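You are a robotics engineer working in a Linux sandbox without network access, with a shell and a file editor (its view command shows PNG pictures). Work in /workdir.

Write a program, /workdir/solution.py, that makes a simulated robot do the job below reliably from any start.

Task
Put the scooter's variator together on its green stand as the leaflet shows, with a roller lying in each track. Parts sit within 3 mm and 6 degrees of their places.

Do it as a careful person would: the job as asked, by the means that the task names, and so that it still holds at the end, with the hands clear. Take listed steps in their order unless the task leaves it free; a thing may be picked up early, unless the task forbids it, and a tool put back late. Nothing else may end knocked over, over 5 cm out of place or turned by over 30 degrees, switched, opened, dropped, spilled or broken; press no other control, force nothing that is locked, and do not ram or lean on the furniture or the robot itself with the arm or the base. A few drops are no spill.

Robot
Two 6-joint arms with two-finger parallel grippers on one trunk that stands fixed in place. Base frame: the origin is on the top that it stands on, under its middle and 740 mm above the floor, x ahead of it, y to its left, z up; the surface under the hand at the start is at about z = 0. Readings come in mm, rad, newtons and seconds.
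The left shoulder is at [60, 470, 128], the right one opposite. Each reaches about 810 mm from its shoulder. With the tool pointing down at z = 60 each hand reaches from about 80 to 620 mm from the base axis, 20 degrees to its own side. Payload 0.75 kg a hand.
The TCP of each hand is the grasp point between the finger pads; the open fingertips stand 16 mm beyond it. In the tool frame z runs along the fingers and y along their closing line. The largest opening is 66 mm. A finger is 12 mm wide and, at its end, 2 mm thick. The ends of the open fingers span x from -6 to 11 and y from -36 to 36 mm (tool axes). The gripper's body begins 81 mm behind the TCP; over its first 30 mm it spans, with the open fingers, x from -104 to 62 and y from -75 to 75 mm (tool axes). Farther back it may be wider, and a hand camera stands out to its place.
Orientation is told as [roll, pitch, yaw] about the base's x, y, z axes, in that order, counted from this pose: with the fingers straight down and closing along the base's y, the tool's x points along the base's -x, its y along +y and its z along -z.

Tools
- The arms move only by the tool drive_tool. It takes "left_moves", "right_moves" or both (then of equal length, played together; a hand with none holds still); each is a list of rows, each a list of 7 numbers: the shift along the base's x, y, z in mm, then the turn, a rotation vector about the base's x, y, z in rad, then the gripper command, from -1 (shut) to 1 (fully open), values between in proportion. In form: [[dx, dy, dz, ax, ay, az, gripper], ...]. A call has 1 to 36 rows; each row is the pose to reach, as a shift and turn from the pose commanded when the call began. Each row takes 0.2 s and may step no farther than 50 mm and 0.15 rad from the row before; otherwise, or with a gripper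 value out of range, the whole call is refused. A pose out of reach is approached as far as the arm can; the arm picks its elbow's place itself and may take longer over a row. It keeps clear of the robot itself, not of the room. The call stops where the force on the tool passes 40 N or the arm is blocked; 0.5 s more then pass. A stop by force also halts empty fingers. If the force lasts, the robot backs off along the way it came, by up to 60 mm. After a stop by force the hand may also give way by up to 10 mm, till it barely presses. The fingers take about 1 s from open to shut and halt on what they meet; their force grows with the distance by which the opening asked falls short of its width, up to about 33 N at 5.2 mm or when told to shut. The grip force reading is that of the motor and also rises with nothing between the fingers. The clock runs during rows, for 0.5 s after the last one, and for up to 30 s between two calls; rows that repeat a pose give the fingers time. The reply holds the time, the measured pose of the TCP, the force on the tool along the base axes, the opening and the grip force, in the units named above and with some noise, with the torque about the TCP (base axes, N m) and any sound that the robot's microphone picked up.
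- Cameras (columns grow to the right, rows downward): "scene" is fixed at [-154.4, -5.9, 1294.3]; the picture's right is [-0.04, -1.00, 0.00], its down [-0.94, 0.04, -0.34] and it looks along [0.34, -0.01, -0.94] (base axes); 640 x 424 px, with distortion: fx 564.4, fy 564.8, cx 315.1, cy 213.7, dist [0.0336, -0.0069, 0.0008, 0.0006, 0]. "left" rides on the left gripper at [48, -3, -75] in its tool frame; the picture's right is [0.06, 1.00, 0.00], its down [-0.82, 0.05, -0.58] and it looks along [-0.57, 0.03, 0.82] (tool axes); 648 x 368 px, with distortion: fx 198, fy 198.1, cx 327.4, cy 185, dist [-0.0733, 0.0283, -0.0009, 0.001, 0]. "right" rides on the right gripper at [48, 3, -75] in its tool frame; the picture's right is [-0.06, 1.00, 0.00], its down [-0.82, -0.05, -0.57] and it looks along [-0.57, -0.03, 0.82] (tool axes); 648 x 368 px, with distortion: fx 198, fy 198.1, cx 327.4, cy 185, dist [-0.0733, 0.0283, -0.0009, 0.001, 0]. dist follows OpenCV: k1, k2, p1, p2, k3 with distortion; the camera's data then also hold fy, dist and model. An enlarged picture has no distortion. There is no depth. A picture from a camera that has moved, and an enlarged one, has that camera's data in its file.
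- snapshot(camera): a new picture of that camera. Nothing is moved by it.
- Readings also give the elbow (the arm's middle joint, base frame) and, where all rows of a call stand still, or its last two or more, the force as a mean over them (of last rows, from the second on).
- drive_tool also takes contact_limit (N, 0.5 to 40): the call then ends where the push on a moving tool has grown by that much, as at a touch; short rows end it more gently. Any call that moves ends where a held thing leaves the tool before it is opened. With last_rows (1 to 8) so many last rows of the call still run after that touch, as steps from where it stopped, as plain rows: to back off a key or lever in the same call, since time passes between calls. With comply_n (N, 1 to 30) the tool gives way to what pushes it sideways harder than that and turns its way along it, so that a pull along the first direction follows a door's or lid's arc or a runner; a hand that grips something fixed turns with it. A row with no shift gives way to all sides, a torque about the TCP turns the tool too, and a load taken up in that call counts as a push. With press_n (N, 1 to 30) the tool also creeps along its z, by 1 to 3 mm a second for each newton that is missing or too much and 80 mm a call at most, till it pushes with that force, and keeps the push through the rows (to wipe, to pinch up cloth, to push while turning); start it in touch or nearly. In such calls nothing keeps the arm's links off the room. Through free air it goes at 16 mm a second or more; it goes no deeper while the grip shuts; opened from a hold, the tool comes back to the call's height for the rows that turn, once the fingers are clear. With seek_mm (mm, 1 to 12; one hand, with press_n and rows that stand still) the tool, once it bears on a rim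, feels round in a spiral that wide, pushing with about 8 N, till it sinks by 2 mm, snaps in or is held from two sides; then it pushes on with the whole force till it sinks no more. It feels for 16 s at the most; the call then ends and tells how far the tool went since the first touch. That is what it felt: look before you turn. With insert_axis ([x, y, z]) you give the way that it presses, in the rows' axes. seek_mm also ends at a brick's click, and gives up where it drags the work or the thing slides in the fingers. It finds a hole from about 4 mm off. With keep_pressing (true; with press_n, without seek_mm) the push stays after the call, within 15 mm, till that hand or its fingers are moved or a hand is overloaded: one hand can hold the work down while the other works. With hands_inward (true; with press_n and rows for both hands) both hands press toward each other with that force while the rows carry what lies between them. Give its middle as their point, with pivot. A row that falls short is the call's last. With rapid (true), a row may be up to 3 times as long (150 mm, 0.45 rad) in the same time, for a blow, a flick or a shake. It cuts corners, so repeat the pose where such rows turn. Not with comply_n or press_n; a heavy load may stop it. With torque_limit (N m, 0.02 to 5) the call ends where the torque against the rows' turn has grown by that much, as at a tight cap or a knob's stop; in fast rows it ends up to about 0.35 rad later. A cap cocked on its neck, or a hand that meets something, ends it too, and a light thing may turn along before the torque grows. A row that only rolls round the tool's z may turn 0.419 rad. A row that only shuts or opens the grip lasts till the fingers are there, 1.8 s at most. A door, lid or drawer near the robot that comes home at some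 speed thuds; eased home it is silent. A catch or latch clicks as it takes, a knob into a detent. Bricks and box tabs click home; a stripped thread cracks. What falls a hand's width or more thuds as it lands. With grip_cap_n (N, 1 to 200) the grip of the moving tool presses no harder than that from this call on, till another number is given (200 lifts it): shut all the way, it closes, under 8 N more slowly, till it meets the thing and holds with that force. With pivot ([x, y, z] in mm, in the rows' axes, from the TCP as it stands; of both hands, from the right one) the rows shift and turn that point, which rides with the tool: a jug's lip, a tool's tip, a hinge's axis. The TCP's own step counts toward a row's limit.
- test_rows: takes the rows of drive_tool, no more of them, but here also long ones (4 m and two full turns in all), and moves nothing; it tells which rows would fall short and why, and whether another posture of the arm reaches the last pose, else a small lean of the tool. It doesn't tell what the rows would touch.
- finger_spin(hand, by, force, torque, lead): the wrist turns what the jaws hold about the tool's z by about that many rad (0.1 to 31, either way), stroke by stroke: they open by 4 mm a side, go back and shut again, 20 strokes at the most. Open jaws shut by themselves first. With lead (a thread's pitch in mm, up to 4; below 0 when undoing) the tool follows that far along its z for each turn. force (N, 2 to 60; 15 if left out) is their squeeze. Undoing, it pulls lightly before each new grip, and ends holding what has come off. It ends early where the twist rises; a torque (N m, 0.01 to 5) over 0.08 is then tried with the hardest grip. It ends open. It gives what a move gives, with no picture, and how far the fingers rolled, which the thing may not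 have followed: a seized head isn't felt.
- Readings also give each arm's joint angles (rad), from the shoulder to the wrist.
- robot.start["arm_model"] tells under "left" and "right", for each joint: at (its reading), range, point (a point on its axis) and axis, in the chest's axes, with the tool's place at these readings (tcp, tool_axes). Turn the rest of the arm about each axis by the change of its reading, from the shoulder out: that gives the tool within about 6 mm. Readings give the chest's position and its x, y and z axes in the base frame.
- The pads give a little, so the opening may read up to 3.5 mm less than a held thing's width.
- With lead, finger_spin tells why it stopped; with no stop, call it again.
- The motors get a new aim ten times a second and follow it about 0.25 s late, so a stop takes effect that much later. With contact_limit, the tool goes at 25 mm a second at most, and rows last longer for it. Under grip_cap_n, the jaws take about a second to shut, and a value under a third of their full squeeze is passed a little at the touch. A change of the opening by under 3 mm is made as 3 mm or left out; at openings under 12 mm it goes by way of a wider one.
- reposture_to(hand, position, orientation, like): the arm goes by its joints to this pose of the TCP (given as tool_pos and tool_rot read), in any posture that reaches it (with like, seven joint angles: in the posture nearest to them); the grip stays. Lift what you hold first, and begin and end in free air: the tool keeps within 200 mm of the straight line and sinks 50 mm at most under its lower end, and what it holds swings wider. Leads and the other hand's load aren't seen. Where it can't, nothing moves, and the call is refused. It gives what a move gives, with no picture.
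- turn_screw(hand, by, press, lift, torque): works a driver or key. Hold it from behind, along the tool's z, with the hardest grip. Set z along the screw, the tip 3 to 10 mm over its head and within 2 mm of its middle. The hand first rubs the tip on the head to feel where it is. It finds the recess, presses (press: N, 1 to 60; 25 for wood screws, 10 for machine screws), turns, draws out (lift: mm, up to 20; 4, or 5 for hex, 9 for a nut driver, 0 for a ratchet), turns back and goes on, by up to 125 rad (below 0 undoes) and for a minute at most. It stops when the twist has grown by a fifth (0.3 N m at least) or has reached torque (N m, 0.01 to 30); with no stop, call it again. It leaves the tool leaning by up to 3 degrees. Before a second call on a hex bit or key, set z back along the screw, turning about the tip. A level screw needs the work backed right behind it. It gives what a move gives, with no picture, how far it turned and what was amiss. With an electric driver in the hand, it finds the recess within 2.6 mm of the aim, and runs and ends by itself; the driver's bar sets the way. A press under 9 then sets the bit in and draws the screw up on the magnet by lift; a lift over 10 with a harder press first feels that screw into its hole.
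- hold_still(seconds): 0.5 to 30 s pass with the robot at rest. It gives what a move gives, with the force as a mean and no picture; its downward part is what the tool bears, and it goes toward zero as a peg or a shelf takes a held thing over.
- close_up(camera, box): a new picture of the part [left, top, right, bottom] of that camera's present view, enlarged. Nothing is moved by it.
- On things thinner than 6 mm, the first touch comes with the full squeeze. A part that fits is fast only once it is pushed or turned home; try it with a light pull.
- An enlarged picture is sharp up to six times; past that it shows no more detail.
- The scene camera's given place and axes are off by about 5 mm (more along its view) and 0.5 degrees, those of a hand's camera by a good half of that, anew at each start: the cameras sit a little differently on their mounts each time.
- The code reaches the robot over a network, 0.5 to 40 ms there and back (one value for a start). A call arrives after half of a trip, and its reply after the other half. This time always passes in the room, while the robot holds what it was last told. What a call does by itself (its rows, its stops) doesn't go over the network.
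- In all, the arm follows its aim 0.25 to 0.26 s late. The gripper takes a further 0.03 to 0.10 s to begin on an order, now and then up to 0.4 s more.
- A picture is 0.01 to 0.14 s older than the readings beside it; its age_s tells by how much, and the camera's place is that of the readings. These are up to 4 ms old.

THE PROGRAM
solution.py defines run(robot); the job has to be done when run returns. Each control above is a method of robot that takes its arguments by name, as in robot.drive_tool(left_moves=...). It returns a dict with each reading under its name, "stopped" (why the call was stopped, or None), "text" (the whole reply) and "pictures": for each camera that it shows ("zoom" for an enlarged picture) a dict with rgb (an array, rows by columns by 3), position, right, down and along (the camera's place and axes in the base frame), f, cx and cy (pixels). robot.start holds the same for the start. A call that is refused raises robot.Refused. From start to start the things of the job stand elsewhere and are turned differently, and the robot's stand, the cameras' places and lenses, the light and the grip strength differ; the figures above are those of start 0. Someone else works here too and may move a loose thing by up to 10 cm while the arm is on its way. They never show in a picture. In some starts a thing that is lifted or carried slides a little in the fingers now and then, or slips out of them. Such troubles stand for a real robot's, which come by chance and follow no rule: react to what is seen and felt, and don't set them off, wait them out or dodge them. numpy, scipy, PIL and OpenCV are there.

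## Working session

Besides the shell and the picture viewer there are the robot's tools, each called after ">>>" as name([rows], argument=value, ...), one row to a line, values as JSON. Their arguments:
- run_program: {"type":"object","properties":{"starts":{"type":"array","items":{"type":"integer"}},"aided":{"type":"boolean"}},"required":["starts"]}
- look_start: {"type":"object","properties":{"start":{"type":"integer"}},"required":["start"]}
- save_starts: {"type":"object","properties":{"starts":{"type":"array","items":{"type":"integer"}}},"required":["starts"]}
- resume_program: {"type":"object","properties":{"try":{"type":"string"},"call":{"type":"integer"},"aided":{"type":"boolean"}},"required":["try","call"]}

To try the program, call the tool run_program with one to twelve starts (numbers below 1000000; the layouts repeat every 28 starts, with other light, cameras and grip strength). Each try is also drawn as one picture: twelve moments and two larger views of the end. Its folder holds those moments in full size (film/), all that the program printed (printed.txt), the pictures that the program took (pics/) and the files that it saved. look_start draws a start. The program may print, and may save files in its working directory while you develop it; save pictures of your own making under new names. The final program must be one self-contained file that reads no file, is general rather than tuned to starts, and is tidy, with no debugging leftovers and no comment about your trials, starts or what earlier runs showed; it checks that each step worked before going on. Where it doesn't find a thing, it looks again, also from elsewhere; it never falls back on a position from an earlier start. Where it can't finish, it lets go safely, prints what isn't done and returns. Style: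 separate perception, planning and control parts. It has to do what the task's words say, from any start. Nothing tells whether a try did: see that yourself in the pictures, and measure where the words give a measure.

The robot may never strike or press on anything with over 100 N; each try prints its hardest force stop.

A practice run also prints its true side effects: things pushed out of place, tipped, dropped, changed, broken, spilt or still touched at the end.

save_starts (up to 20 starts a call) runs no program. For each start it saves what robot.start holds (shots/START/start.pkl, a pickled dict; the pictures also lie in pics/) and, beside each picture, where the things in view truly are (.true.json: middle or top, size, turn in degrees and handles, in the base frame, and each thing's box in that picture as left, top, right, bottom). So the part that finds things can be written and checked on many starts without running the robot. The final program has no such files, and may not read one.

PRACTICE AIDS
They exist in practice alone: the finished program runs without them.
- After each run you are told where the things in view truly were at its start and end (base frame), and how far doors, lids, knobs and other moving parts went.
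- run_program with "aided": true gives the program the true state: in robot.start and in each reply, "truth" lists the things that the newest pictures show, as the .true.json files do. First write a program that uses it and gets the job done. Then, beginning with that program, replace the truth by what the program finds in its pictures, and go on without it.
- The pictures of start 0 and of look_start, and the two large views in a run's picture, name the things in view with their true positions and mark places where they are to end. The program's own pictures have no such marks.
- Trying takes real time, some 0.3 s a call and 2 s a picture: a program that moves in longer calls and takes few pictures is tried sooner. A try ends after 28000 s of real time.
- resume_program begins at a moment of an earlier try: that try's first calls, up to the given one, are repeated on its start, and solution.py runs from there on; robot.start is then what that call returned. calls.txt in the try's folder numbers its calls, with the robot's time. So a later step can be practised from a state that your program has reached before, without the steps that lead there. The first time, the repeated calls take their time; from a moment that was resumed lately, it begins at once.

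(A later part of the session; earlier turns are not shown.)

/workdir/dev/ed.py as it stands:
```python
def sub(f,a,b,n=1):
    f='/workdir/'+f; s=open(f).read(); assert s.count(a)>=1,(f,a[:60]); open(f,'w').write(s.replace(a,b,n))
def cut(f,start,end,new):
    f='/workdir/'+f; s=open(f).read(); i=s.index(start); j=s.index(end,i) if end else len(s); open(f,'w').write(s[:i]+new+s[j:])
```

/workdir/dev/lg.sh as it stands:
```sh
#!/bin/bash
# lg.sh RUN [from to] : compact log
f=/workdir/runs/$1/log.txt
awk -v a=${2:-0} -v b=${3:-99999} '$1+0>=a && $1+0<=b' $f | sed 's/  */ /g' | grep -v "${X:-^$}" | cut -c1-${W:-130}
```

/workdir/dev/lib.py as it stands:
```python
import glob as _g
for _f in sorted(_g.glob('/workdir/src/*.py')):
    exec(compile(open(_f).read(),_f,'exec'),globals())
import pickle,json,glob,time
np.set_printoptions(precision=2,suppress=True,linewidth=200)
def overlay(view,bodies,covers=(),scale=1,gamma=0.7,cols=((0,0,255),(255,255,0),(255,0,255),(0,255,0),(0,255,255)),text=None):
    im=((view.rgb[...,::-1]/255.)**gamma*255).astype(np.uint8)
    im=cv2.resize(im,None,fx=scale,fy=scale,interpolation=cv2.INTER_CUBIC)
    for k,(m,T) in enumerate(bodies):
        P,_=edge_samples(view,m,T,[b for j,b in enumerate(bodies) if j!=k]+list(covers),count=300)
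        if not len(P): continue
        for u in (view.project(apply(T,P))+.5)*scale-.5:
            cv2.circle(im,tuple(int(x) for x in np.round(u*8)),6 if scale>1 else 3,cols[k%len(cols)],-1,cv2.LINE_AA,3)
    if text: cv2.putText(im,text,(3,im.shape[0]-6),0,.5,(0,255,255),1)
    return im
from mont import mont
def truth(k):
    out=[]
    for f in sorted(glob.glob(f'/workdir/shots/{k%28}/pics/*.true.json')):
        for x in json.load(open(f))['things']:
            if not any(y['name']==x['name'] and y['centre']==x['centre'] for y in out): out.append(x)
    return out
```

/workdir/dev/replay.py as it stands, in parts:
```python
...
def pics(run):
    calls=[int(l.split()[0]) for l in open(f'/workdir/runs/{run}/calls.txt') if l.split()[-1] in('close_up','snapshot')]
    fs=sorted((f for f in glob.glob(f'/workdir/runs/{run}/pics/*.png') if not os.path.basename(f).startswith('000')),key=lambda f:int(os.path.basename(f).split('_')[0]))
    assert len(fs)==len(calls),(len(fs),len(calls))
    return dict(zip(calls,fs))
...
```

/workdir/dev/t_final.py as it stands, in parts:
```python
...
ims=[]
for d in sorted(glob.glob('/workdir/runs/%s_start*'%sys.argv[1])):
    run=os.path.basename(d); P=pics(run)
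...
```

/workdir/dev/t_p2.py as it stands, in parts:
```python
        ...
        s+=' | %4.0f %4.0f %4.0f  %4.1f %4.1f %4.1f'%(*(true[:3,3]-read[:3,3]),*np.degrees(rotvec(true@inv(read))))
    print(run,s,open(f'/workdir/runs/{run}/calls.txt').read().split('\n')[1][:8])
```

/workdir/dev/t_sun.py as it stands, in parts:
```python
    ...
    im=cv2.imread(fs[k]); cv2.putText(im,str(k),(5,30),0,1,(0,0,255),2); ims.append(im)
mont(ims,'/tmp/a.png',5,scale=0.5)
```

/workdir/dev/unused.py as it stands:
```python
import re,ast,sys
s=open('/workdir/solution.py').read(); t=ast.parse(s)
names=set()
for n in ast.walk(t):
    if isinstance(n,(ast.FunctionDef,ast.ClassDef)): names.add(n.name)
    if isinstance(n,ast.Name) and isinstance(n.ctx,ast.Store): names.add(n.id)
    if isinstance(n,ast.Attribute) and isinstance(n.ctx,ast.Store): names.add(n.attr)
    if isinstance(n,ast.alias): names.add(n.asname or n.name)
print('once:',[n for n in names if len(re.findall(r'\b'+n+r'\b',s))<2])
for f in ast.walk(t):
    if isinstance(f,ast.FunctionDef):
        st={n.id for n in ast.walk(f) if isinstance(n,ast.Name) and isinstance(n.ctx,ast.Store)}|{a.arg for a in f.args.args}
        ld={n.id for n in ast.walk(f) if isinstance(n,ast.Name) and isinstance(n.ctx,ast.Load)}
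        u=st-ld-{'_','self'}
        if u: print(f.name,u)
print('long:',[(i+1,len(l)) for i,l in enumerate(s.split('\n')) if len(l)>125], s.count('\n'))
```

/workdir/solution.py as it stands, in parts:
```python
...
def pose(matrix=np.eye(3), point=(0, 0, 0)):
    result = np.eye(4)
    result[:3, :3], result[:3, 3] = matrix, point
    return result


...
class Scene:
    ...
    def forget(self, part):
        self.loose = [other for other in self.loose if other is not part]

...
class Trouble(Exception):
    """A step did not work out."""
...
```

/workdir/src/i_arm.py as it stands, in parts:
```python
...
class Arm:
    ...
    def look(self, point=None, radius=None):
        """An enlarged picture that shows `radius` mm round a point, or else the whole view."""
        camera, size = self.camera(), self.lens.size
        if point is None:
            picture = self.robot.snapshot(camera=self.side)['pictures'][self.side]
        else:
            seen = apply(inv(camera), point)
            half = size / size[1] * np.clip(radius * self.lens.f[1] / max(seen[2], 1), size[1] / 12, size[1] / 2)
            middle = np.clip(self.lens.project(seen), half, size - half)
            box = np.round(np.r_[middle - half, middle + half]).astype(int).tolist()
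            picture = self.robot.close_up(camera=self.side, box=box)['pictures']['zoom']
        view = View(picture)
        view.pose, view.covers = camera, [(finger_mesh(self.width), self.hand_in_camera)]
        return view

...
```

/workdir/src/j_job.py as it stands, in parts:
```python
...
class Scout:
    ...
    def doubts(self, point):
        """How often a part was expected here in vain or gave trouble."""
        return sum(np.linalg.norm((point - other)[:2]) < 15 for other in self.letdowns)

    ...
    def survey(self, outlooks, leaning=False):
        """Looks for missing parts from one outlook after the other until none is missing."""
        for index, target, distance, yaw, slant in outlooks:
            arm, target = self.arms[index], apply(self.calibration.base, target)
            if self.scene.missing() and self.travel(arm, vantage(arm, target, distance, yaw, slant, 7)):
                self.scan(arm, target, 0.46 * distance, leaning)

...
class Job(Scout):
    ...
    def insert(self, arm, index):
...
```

```bash
cd /workdir && python - <<'E'
import cv2,numpy as np
d='/workdir/runs/065_start351/pics/'
ims=[cv2.imread(d+'%03d_zoom.png'%n) for n in (369,427)]
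ims=[cv2.resize(i,(int(i.shape[1]*330/i.shape[0]),330),interpolation=cv2.INTER_AREA) for i in ims]
cv2.imwrite('/tmp/b.png',np.hstack(ims))
E
cat > dev/t_final2.py <<'E'
# pre-plate view of each try of a clean run
import sys,glob,os,cv2,numpy as np
ims=[]
for d in sorted(glob.glob('/workdir/runs/%s_start*'%sys.argv[1])):
    shots=[int(l.split()[0]) for l in open(d+'/calls.txt') if l.split()[-1] in('close_up','snapshot')]
    fs=sorted((f for f in glob.glob(d+'/pics/*.png') if not os.path.basename(f).startswith('000')),key=lambda f:int(os.path.basename(f).split('_')[0]))
    assert len(fs)==len(shots)
    S=set(shots); n=[n for n in shots if n-1 not in S and all(n+k in S for k in range(11))][-1]
    im=cv2.imread(fs[shots.index(n)]); h,w=im.shape[:2]; m=min(h,w); im=im[h//2-m//2:h//2+m//2,w//2-m//2:w//2+m//2]
    im=cv2.resize(im,(270,270),interpolation=cv2.INTER_AREA); cv2.putText(im,d.split('start')[1],(4,20),0,.6,(0,255,255),2); ims.append(im)
while len(ims)%4: ims.append(np.zeros_like(ims[0]))
cv2.imwrite('/tmp/a.png',np.vstack([np.hstack(ims[i:i+4]) for i in range(0,len(ims),4)]))
E
cat dev/x_drop3.py | head -40; grep -n "def search" -A 18 src/*.py | head -30
```

```text
# ---- fault injection (dev only): the fingers let go at a random row of lifting and carrying ----
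_X = {'left': None, 'rows': None}
_send0, _lift0 = Arm.send, Arm.lift
def _x_lift(arm, by):
    if _X['left'] is None:
        _X['rng'] = np.random.default_rng(int(abs(arm.robot.start['right_tool_pos'][0] * 10 + arm.robot.start['pictures']['scene']['position'][0] * 1000)) + _SALT)
        _X['left'] = dict(_P)
    if arm.held and _X['rows'] is None and _X['left'].get(arm.held.kind, 0) > 0 and by == HOVER + 10:
        _X['rows'] = int(_X['rng'].integers(3, 26)); _X['kind'] = arm.held.kind
    _lift0(arm, by)
def _x_send(arm, commands):
    if not arm.held: _X['rows'] = None
    if arm.held and _X['rows'] is not None:
        rows = arm.rows_for(commands)
        P = np.array([arm.hand(q)[:3, 3] for q in rows])
        moving = np.nonzero(np.linalg.norm(np.diff(P[:, :2], axis=0), axis=1) > 10)[0]
        if len(moving) > 1:
            rng = _X['rng']
            near = [k for k in moving if 20 < np.hypot(*P[k + 1, :2]) < 100]
            k = int(rng.choice(near if near and rng.random() < 0.65 else moving)) + 1
            _X['rows'] = None; _X['left'][arm.held.kind] -= 1
            rows = rows[:min(k + 2, 34)]; side = arm.side
            moves = arm.moves_to(map(arm.chain.forward, rows))
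            for row in moves[side + '_moves'][max(k - 1, 0):]: row[6] = float(2 * (arm.grasp.width + 7) / FULL_OPENING - 1)
            moves[side + '_moves'].append(list(moves[side + '_moves'][-1]))
            _log('INJECT drop', arm.held.kind, _f((arm.hand(rows[min(k, len(rows) - 1)]) @ arm.held.pose)[:3, 3], 0))
            reply = arm.robot.drive_tool(**moves); arm.note(reply)
            arm.command = rows[-1] if not reply['stopped'] else arm.q + arm.resistance(arm.q)[0]
            arm.opening = 0; _send0(arm, [arm.command])
            arm.command = arm.q + arm.resistance(arm.q)[0]
            raise Trouble('injected')
    _send0(arm, commands)
Arm.lift, Arm.send = _x_lift, _x_send
_SALT, _P = 6, dict(boss=2, plate=2, collar=2)
_truth_seen = {}
_get0 = _Spy.__getattr__
def _x_get(s, n):
    g = _get0(s, n)
src/c_vision.py:151:def search_shift(view, mesh, place, radius, covers=(), step=3, centre=(0, 0, 0), samples=None):
src/c_vision.py-152-    """Swings the pose about the camera, by up to `radius` pixels, to where its edges fit best."""
src/c_vision.py-153-    cells = edge_cells(view, place, samples or edge_samples(view, mesh, place, covers, 120), step)
src/c_vision.py-154-    if len(cells) < 12:
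src/c_vision.py-155-        return place, 0.
src/c_vision.py-156-    maps, n = view.direction_maps(step), int(radius // step)
src/c_vision.py-157-    total = np.zeros((2 * n + 1, 2 * n + 1), np.float32)
src/c_vision.py-158-    height, width = maps[0].shape
src/c_vision.py-159-    for x, y, direction in cells:
src/c_vision.py-160-        x0, x1, y0, y1 = max(x - n, 0), min(x + n + 1, width), max(y - n, 0), min(y + n + 1, height)
src/c_vision.py-161-        if x0 < x1 and y0 < y1:
src/c_vision.py-162-            total[y0 - y + n:y1 - y + n, x0 - x + n:x1 - x + n] += maps[direction][y0:y1, x0:x1]
src/c_vision.py-163-    y, x = np.unravel_index(total.argmax(), total.shape)
src/c_vision.py-164-    middle = apply(place, centre)
src/c_vision.py-165-    aim = view.rays([view.project(middle) + np.array([x - n, y - n]) * step])[0]
src/c_vision.py-166-    return pose(swing(middle, aim)) @ place, float(total.max()) / len(cells)
src/c_vision.py-167-
src/c_vision.py-168-
src/c_vision.py-169-Fit = namedtuple('Fit', 'pose score count')
--
src/j_job.py:163:    def search(self):
src/j_job.py-164-        """Looks for what is missing, first round the place where something last went wrong and in the pulley."""
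src/j_job.py-165-        if self.letdowns:
src/j_job.py-166-            target = apply(inv(self.calibration.base), self.letdowns[-1]) * [1, 1, 0]
src/j_job.py-167-            index = int(target[1] > 0)
src/j_job.py-168-            yaw = np.degrees(heading(target - self.arms[index].chain.points[1]))
src/j_job.py-169-            self.survey([(index, target, 290, yaw + turn, 20) for turn in (0, 60)])
src/j_job.py-170-            self.search_pulley()
src/j_job.py-171-        self.survey(OUTLOOKS + FURTHER_OUTLOOKS)
src/j_job.py-172-        if self.scene.missing():
```

View /tmp/b.png

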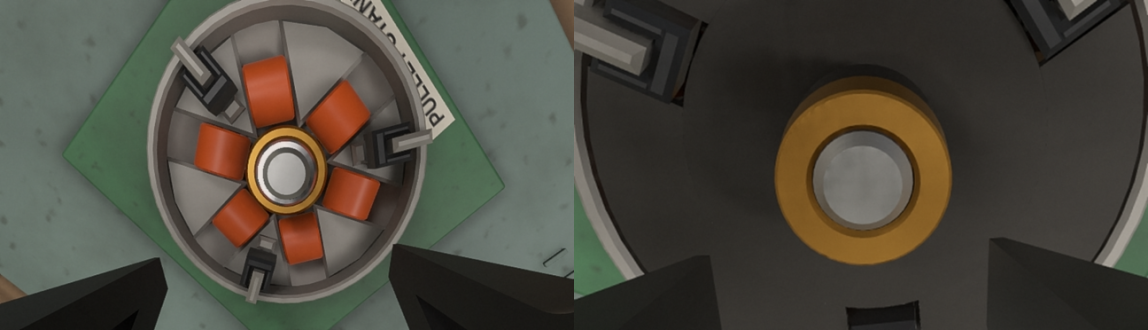

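```bash
cd /workdir && python - <<'E'
import sys; sys.path.insert(0,'dev')
from ed import sub
sub('src/j_job.py','''            self.survey([(index, target, 290, yaw + turn, 20) for turn in (0, 60)])
''','''            # A view that misleads would do so again, so each further look is from nearer and from another side.
            again = (self.doubts(self.letdowns[-1]) - 1) % 3
            self.survey([(index, target, 290 - 40 * again, yaw + turn, 20) for turn in (0, 60, -60, 0)[again:again + 2]])
''')
E
cat > dev/x_noway.py <<'E'


# ---- fault injection (dev only): no plan, three times, for the first roller, slide and collar ----
_NW = dict(roller=3, slide=3, collar=3)
_choose0 = Job.choose_plan
def _nw_choose(job, part, seat, wishes, approved=None):
    if _NW.get(part.kind, 0) > 0 and np.linalg.norm(part.pose[:2, 3] - _NW.setdefault(part.kind + '_at', part.pose[:2, 3])) < 15:
        _NW[part.kind] -= 1
        job.scene.forget(part)
        raise Trouble('injected: no way to take a ' + part.kind)
    return _choose0(job, part, seat, wishes, approved)
Job.choose_plan = _nw_choose
E
python dev/build.py dev/x_noway.py; tail -14 solution.py | head -4; cat dev/build.py; awk 'length>122' solution.py | head -3 | cut -c1-80
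```

```text
2178 lines
    except Exception: _log(_tb.format_exc()); _print(_tb.format_exc()[-700:])
    _p.dump(_LOG['rec'], open('rec.pkl', 'wb')); _p.dump(_LOG.get('sends'), open('sends.pkl', 'wb')); _log('END real %.0f' % (_t.time() - _LOG['t0']))


import glob,sys
src='\n\n'.join(open(f).read().rstrip('\n')+'\n' for f in sorted(glob.glob('/workdir/src/*.py')))
if 'final' not in sys.argv: src+=open('/workdir/dev/tail.py').read()
for a in sys.argv[1:]:
    if a.endswith('.py'): src+=open(a).read()
open('/workdir/solution.py','w').write(src); compile(src,'solution.py','exec'); print(src.count('\n'),'lines')
                 and self.has_room(drawn_back(grasp.hand, self.sunk + HOVER * se
    heights = sorted(product((0, 55, 75, 105, 140, 180), repeat=2), key=lambda p
        return {self.side + '_moves': [[*(tool[:3, 3] - origin[:3, 3]).tolist(),
```

>>> run_program(starts=[15,2,12,20])

```text
start 15: the program ran to its end; ended at 705 s after 484 calls; force stops 0; side effects: none; picture: runs/066_start15/film.png
truly, at the start (base frame, mm): pulley boss middle [103.0, -96.0, 19.0], turned 137.0 degrees; roller weight middle [216.0, -140.0, 18.0], turned -22.0 degrees; roller weight middle [208.0, -242.0, 18.0], turned 51.0 degrees; roller weight middle [250.0, 125.0, 18.0], turned -90.0 degrees; roller weight middle [217.0, 24.0, 18.0], turned -160.0 degrees; roller weight middle [290.0, 55.0, 18.0], turned -66.0 degrees; roller weight middle [208.0, 135.0, 18.0], turned -108.0 degrees; slide piece middle [371.0, -20.0, 17.0], turned -163.0 degrees; slide piece middle [371.0, 128.0, 17.0], turned 65.0 degrees; slide piece middle [509.0, 183.0, 8.0], turned 39.0 degrees; ramp plate middle [310.0, -345.0, 23.0], turned -90.0 degrees; thrust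 collar middle [451.0, -109.0, 13.0], turned 80.0 degrees; variator pulley middle [325.0, -130.0, 47.0], turned -90.0 degrees; variator job board middle [340.0, -130.0, 15.0], turned -90.0 degrees; leaflet middle [612.0, -71.0, 133.0], turned -95.0 degrees
truly, at the end (base frame, mm): roller weight middle [350.0, -130.0, 54.0], turned -1.0 degrees; roller weight middle [313.0, -108.0, 54.0], turned 120.0 degrees; roller weight middle [313.0, -150.0, 54.0], turned -120.0 degrees; roller weight middle [337.0, -108.0, 54.0], turned -120.0 degrees; roller weight middle [301.0, -130.0, 54.0], turned 0.0 degrees; roller weight middle [337.0, -150.0, 54.0], turned -62.0 degrees; slide piece middle [326.0, -165.0, 62.0], turned -90.0 degrees; slide piece middle [356.0, -112.0, 62.0], turned 30.0 degrees; slide piece middle [294.0, -112.0, 62.0], turned 150.0 degrees; ramp plate middle [325.0, -129.0, 69.0], turned -90.0 degrees; thrust collar middle [325.0, -130.0, 78.0], turned 120.0 degrees; yellow cloth middle [304.0, -627.0, 20.0], its own corners [[372.0, -530.0, 1.0], [299.0, -591.0, 1.0], [166.0, -629.0, 1.0], [406.0, -703.0, 1.0]], 32% lying open; variator pulley middle [325.0, -130.0, 47.0], turned -90.0 degrees; variator job board middle [340.0, -130.0, 15.0], turned -90.0 degrees
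Setback: injected: no way to take a roller
Setback: injected: no way to take a roller
Setback: injected: no way to take a roller
Setback: there is no way to take a roller
Setback: injected: no way to take a slide
Setback: injected: no way to take a slide
Setback: injected: no way to take a slide
Setback: injected: no way to take a collar
Setback: injected: no way to take a collar
Setback: injected: no way to take a collar
The variator is put together.

start 2: the program ran to its end; ended at 675 s after 476 calls; force stops 0; side effects: none; picture: runs/066_start2/film.png
truly, at the start (base frame, mm): pulley boss middle [247.0, -225.0, 28.0], turned 72.0 degrees; roller weight middle [71.0, 18.0, 9.0], turned 20.0 degrees; roller weight middle [105.0, -125.0, 9.0], turned 68.0 degrees; roller weight middle [225.0, 183.0, 18.0], turned -136.0 degrees; roller weight middle [106.0, 147.0, 9.0], turned 124.0 degrees; roller weight middle [84.0, -68.0, 9.0], turned 67.0 degrees; roller weight middle [188.0, 205.0, 18.0], turned 95.0 degrees; slide piece middle [293.0, 40.0, 17.0], turned 75.0 degrees; slide piece middle [319.0, 135.0, 17.0], turned 61.0 degrees; slide piece middle [413.0, 98.0, 17.0], turned 121.0 degrees; ramp plate middle [260.0, -295.0, 23.0], turned -90.0 degrees; thrust collar middle [385.0, 39.0, 13.0], turned -3.0 degrees; variator pulley middle [275.0, -80.0, 47.0], turned -90.0 degrees; variator job board middle [290.0, -80.0, 15.0], turned -90.0 degrees; leaflet middle [566.0, -54.0, 133.0], turned -91.0 degrees
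truly, at the end (base frame, mm): pulley boss middle [275.0, -80.0, 44.0], turned 67.0 degrees; roller weight middle [262.0, -101.0, 54.0], turned -120.0 degrees; roller weight middle [263.0, -59.0, 54.0], turned 120.0 degrees; roller weight middle [287.0, -101.0, 54.0], turned 119.0 degrees; slide piece middle [275.0, -115.0, 62.0], turned -90.0 degrees; slide piece middle [306.0, -62.0, 62.0], turned 30.0 degrees; slide piece middle [245.0, -62.0, 62.0], turned 150.0 degrees; ramp plate middle [275.0, -79.0, 69.0], turned -90.0 degrees; thrust collar middle [275.0, -79.0, 78.0], turned -3.0 degrees; yellow cloth middle [254.0, -577.0, 20.0], its own corners [[322.0, -480.0, 1.0], [249.0, -541.0, 1.0], [116.0, -579.0, 1.0], [356.0, -653.0, 1.0]], 32% lying open; variator pulley middle [275.0, -80.0, 47.0], turned -90.0 degrees; variator job board middle [290.0, -80.0, 15.0], turned -90.0 degrees
Setback: injected: no way to take a roller
Setback: injected: no way to take a roller
Setback: injected: no way to take a roller
Setback: injected: no way to take a slide
Setback: injected: no way to take a slide
Setback: injected: no way to take a slide
Setback: injected: no way to take a collar
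Setback: injected: no way to take a collar
Setback: injected: no way to take a collar
The variator is put together.

start 12: the program ran to its end; ended at 862 s after 606 calls; force stops 0; side effects: none; picture: runs/066_start12/film.png
truly, at the start (base frame, mm): pulley boss middle [174.0, -37.0, 28.0], turned 169.0 degrees; roller weight middle [133.0, 44.0, 7.0], turned 60.0 degrees; roller weight middle [157.0, 88.0, 18.0], turned 45.0 degrees; roller weight middle [290.0, 191.0, 18.0], turned 2.0 degrees; roller weight middle [222.0, 66.0, 18.0], turned 33.0 degrees; roller weight middle [88.0, 33.0, 9.0], turned -21.0 degrees; roller weight middle [158.0, 175.0, 18.0], turned 10.0 degrees; slide piece middle [394.0, -177.0, 17.0], turned -38.0 degrees; slide piece middle [316.0, 146.0, 17.0], turned -169.0 degrees; slide piece middle [340.0, 318.0, 8.0], turned 152.0 degrees; ramp plate middle [260.0, -295.0, 23.0], turned -90.0 degrees; thrust collar middle [375.0, -255.0, 13.0], turned -178.0 degrees; yellow cloth middle [254.0, -578.0, 20.0], its own corners [[321.0, -480.0, 1.0], [249.0, -541.0, 1.0], [116.0, -579.0, 1.0], [356.0, -653.0, 1.0]], 32% lying open; variator pulley middle [275.0, -80.0, 47.0], turned -90.0 degrees; leaflet middle [550.0, -68.0, 133.0], turned -91.0 degrees; variator job board middle [290.0, -80.0, 15.0], turned -90.0 degrees
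truly, at the end (base frame, mm): roller weight middle [263.0, -59.0, 54.0], turned 120.0 degrees; roller weight middle [262.0, -102.0, 54.0], turned 60.0 degrees; roller weight middle [288.0, -101.0, 54.0], turned -59.0 degrees; slide piece middle [244.0, -62.0, 62.0], turned 150.0 degrees; slide piece middle [306.0, -62.0, 62.0], turned 30.0 degrees; slide piece middle [275.0, -115.0, 62.0], turned -90.0 degrees; ramp plate middle [275.0, -80.0, 69.0], turned -90.0 degrees; thrust collar middle [275.0, -80.0, 78.0], turned -145.0 degrees; yellow cloth middle [254.0, -578.0, 20.0], its own corners [[321.0, -480.0, 1.0], [249.0, -541.0, 1.0], [116.0, -579.0, 1.0], [356.0, -653.0, 1.0]], 32% lying open; variator pulley middle [275.0, -80.0, 47.0], turned -90.0 degrees; variator job board middle [290.0, -80.0, 15.0], turned -90.0 degrees; leaflet middle [550.0, -68.0, 133.0], turned -91.0 degrees
Setback: a boss is not where it was
Setback: injected: no way to take a roller
Setback: injected: no way to take a roller
Setback: injected: no way to take a roller
Setback: injected: no way to take a slide
Setback: injected: no way to take a slide
Setback: injected: no way to take a slide
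Setback: injected: no way to take a collar
Setback: injected: no way to take a collar
Setback: injected: no way to take a collar
The variator is put together.

start 20: the program ran to its end; ended at 783 s after 533 calls; force stops 0; side effects: none; picture: runs/066_start20/film.png
truly, at the start (base frame, mm): pulley boss middle [84.0, -30.0, 19.0], turned -77.0 degrees; roller weight middle [46.0, 65.0, 9.0], turned -149.0 degrees; roller weight middle [156.0, 91.0, 18.0], turned -89.0 degrees; roller weight middle [249.0, 207.0, 18.0], turned -165.0 degrees; roller weight middle [159.0, -172.0, 18.0], turned 25.0 degrees; roller weight middle [112.0, 33.0, 9.0], turned -51.0 degrees; roller weight middle [170.0, 193.0, 18.0], turned -168.0 degrees; slide piece middle [405.0, -74.0, 17.0], turned 176.0 degrees; slide piece middle [421.0, 104.0, 17.0], turned -62.0 degrees; slide piece middle [369.0, 82.0, 17.0], turned 157.0 degrees; ramp plate middle [260.0, -295.0, 23.0], turned -90.0 degrees; thrust collar middle [405.0, -219.0, 13.0], turned 28.0 degrees; variator pulley middle [275.0, -80.0, 47.0], turned -90.0 degrees; variator job board middle [290.0, -80.0, 15.0], turned -90.0 degrees; leaflet middle [552.0, -25.0, 133.0], turned -93.0 degrees
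truly, at the end (base frame, mm): roller weight middle [263.0, -59.0, 54.0], turned -60.0 degrees; roller weight middle [288.0, -102.0, 54.0], turned 120.0 degrees; roller weight middle [262.0, -102.0, 54.0], turned -120.0 degrees; slide piece middle [275.0, -115.0, 62.0], turned -90.0 degrees; slide piece middle [245.0, -63.0, 62.0], turned 150.0 degrees; slide piece middle [306.0, -62.0, 62.0], turned 30.0 degrees; ramp plate middle [275.0, -79.0, 69.0], turned -90.0 degrees; thrust collar middle [275.0, -80.0, 78.0], turned -12.0 degrees; yellow cloth middle [254.0, -577.0, 20.0], its own corners [[322.0, -480.0, 1.0], [249.0, -541.0, 1.0], [116.0, -579.0, 1.0], [356.0, -653.0, 1.0]], 32% lying open; variator pulley middle [275.0, -80.0, 47.0], turned -90.0 degrees; variator job board middle [290.0, -80.0, 15.0], turned -90.0 degrees
Setback: injected: no way to take a roller
Setback: injected: no way to take a roller
Setback: injected: no way to take a roller
Setback: a roller is not where it was
Setback: injected: no way to take a slide
Setback: injected: no way to take a slide
Setback: injected: no way to take a slide
Setback: injected: no way to take a collar
Setback: injected: no way to take a collar
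Setback: injected: no way to take a collar
The variator is put together.
```

```bash
cd /workdir && for s in 15 20; do echo == $s; grep -A3 "injected" runs/066_start$s/log.txt | sed 's/  */ /g' | grep -v "^--" | grep "injected\|rec " | cut -c1-120 | head -24; done; python dev/build.py final && python dev/unused.py; cp -r src backup/src_067; cp solution.py backup/solution_final_067.py; diff backup/solution_final_064.py solution.py; grep -n -i "open(\|pickle\|truth\|import " solution.py
```

```text
== 15
 86 93 PRINT Setback: injected: no way to take a roller
 93 99 rec roller (-118,-116,14) -> (-116.4,-114.1,17.5) z(-0.8,0.6,0.0) yaw 67 fit 0.84 346 col 0.99
115 132 PRINT Setback: injected: no way to take a roller
122 140 rec roller (-120,-113,14) -> (-116.6,-112.1,16.4) z(-0.8,0.6,0.0) yaw 141 fit 0.73 445 col 0.99
122 140 PRINT Setback: injected: no way to take a roller
127 146 rec roller (-111,-114,14) -> (-115.3,-115.4,16.1) z(-0.8,0.6,-0.0) yaw 47 fit 0.70 455 col 0.99
261 357 PRINT Setback: injected: no way to take a slide
268 364 rec slide (46,113,14) -> (45.9,110.8,16.6) z(-0.0,-0.0,1.0) yaw -163 fit 0.80 378 col 0.96
268 364 PRINT Setback: injected: no way to take a slide
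273 368 rec slide (44,115,14) -> (45.7,111.8,17.2) z(0.0,-0.0,1.0) yaw -163 fit 0.88 368 col 0.86
311 443 PRINT Setback: injected: no way to take a slide
318 449 rec slide (49,109,14) -> (47.0,110.0,16.7) z(-0.0,0.0,1.0) yaw -163 fit 0.87 388 col 0.96
430 631 PRINT Setback: injected: no way to take a collar
437 636 rec collar (133,29,14) -> (126.4,22.8,14.0) z(-0.0,0.0,1.0) yaw -1 fit 0.79 571 col 0.95
437 636 PRINT Setback: injected: no way to take a collar
442 640 rec collar (127,34,14) -> (126.7,24.0,15.4) z(-0.0,-0.0,1.0) yaw 1 fit 0.77 583 col 0.97
442 640 PRINT Setback: injected: no way to take a collar
447 646 rec collar (137,19,14) -> (127.3,22.3,15.2) z(-0.0,0.0,1.0) yaw -3 fit 0.79 588 col 0.95
== 20
 87 85 PRINT Setback: injected: no way to take a roller
 94 91 rec roller (-120,-92,14) -> (-116.3,-92.3,16.9) z(-0.4,0.9,-0.1) yaw -128 fit 0.59 437 col 0.90
 94 91 PRINT Setback: injected: no way to take a roller
 99 95 rec roller (-122,-91,14) -> (-117.0,-92.1,17.5) z(-0.4,0.9,-0.0) yaw -36 fit 0.67 462 col 0.99
121 130 PRINT Setback: injected: no way to take a roller
128 135 rec roller (-118,-95,14) -> (-118.9,-93.8,25.7) z(-0.4,0.9,-0.0) yaw -78 fit 0.76 369 col 0.92
310 431 PRINT Setback: injected: no way to take a slide
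317 438 rec slide (131,9,14) -> (130.6,6.6,16.2) z(-0.0,-0.0,1.0) yaw 176 fit 0.82 378 col 0.88
317 438 PRINT Setback: injected: no way to take a slide
322 442 rec slide (128,10,14) -> (129.5,6.7,16.3) z(0.0,-0.0,1.0) yaw 176 fit 0.83 376 col 0.71
399 597 PRINT Setback: injected: no way to take a slide
406 602 rec slide (131,5,14) -> (130.6,5.0,16.4) z(-0.0,0.0,1.0) yaw 176 fit 0.81 378 col 0.90
482 712 PRINT Setback: injected: no way to take a collar
489 718 rec collar (136,-134,14) -> (129.2,-139.1,12.9) z(-0.0,-0.0,1.0) yaw -1 fit 0.75 565 col 0.95
489 718 PRINT Setback: injected: no way to take a collar
494 722 rec collar (128,-130,14) -> (128.7,-138.4,13.2) z(0.0,-0.0,1.0) yaw 5 fit 0.71 572 col 0.97
494 722 PRINT Setback: injected: no way to take a collar
499 728 rec collar (137,-145,14) -> (128.8,-140.1,13.9) z(-0.0,0.0,1.0) yaw 1 fit 0.71 580 col 0.93
2074 lines
once: ['run']
any_grasp {'arm', 'grasp'}
same_arm {'grasp'}
long: [] 2074
1815c1815,1817
<             self.survey([(index, target, 290, yaw + turn, 20) for turn in (0, 60)])
---
>             # A view that misleads would do so again, so each further look is from nearer and from another side.
>             again = (self.doubts(self.letdowns[-1]) - 1) % 3
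>             self.survey([(index, target, 290 - 40 * again, yaw + turn, 20) for turn in (0, 60, -60, 0)[again:again + 2]])
2:from collections import namedtuple
3:from functools import cache
4:from itertools import cycle, islice, product
6:import cv2
7:import numpy as np
8:from scipy.spatial import ConvexHull
9:from scipy.spatial.transform import Rotation
```

```bash
cd /workdir && X="trim\|align\|held\|dip\|grip\|pulley" W=140 dev/lg.sh 066_start20 120 200 | head -50; python dev/replay.py 066_start20:94,99,128 2>&1 | tail -2
```

```text
121 130 seat roller True (0.2,0.8,0.2) (0.3,0.2,-2.8) best 0.87 n 381
121 130 PRINT Setback: injected: no way to take a roller
128 135 rec roller (-118,-95,14) -> (-118.9,-93.8,25.7) z(-0.4,0.9,-0.0) yaw -78 fit 0.76 369 col 0.92
130 140 PLAN roller left lean -20 open 25 cost 0.72 tips (-230,144,6) spot (-71,101,9) way 1
131 144 down (2.1,-0.2,-0.0) bias (0,0,-1,-1,1,1)
132 144 hov roller (-229,145,9) -> (-229.8,147.4,8.7) z(-0.5,0.9,-0.0) yaw -145 fit 0.93 599 col 0.98
132 144 PLAN roller left lean -20 open 25 cost 0.50 tips (-231,147,5) spot (-71,101,9) way 1
133 148 down (-1.2,-0.7,-0.6) bias (0,-2,1,-2,0,3)
135 154 lower (-0.0,0.1,0.2) z 5.6 F (-0,-1,-2)
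139 161 down (0.0,-0.2,-0.3) bias (0,-2,0,-2,2,2)
141 163 lower (-0.7,1.3,-0.4) z 14.5 F (2,-3,-2)
145 169 PLAN roller right lean 0 open 25 cost 0.22 tips (-72,103,20) spot False way 2
146 174 down (-1.5,-0.7,0.5) bias (0,1,-1,0,-2,0)
147 174 hov roller (-72,103,17) -> (-68.2,100.5,18.6) z(-0.3,1.0,0.0) yaw -164 fit 0.92 376 col 0.98
148 174 PLAN roller right lean 0 open 25 cost 0.04 tips (-68,100,22) spot False way 1
149 177 down (0.2,0.7,-1.5) bias (0,-2,2,0,-2,0)
150 180 lower (-0.3,-0.3,-0.1) z 21.5 F (-0,-1,-1)
153 185 down (0.7,-1.2,1.0) bias (0,-1,2,0,-5,0)
156 187 down (1.0,0.8,-0.5) bias (0,-2,2,0,-2,0)
164 201 HOME roller True
168 204 seat roller True (-0.6,0.7,-0.4) (0.0,0.0,0.9) best 0.86 n 381
169 204 PLAN roller right lean 10 open 25 cost 0.25 tips (-121,170,12) spot False way 1
170 208 down (-1.8,1.2,-1.2) bias (0,-3,3,-1,1,1)
171 208 hov roller (-121,171,9) -> (-117.3,171.7,18.8) z(1.0,0.0,0.0) yaw -88 fit 0.87 599 col 0.98
172 208 PLAN roller right lean 10 open 25 cost 0.18 tips (-117,171,22) spot False way 1
173 211 down (0.2,-0.4,-1.2) bias (0,-4,2,-1,1,1)
174 211 hov roller (-117,172,19) -> (-117.2,171.7,18.5) z(1.0,0.0,-0.0) yaw -104 fit 0.81 372 col 0.96
174 211 PLAN roller right lean 10 open 25 cost 0.19 tips (-117,171,21) spot False way 1
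175 215 lower (0.0,-0.3,1.7) z 23.2 F (0,1,-1)
178 221 down (-1.1,-1.8,0.8) bias (0,-2,0,-1,-1,1)
181 223 down (0.8,-1.2,-0.1) bias (0,-2,0,-1,-2,1)
188 234 HOME roller True
192 237 seat roller True (-1.0,0.3,0.2) (0.1,-0.2,0.2) best 0.91 n 342
193 237 PLAN roller right lean 0 open 29 cost 0.25 tips (-119,-94,22) spot (-1,-127,9) way 2
194 243 down (-1.0,0.3,0.4) bias (0,-2,0,-2,-1,2)
195 243 hov roller (-119,-94,26) -> (-116.2,-92.1,16.9) z(-0.4,0.9,0.0) yaw 108 fit 0.69 729 col 0.97
196 243 PLAN roller right lean 0 open 29 cost 0.19 tips (-116,-92,13) spot (-1,-127,9) way 1
197 247 down (0.8,-0.3,1.2) bias (0,0,1,-2,-2,2)
198 250 lower (0.2,1.1,0.1) z 13.5 F (0,1,1)
```

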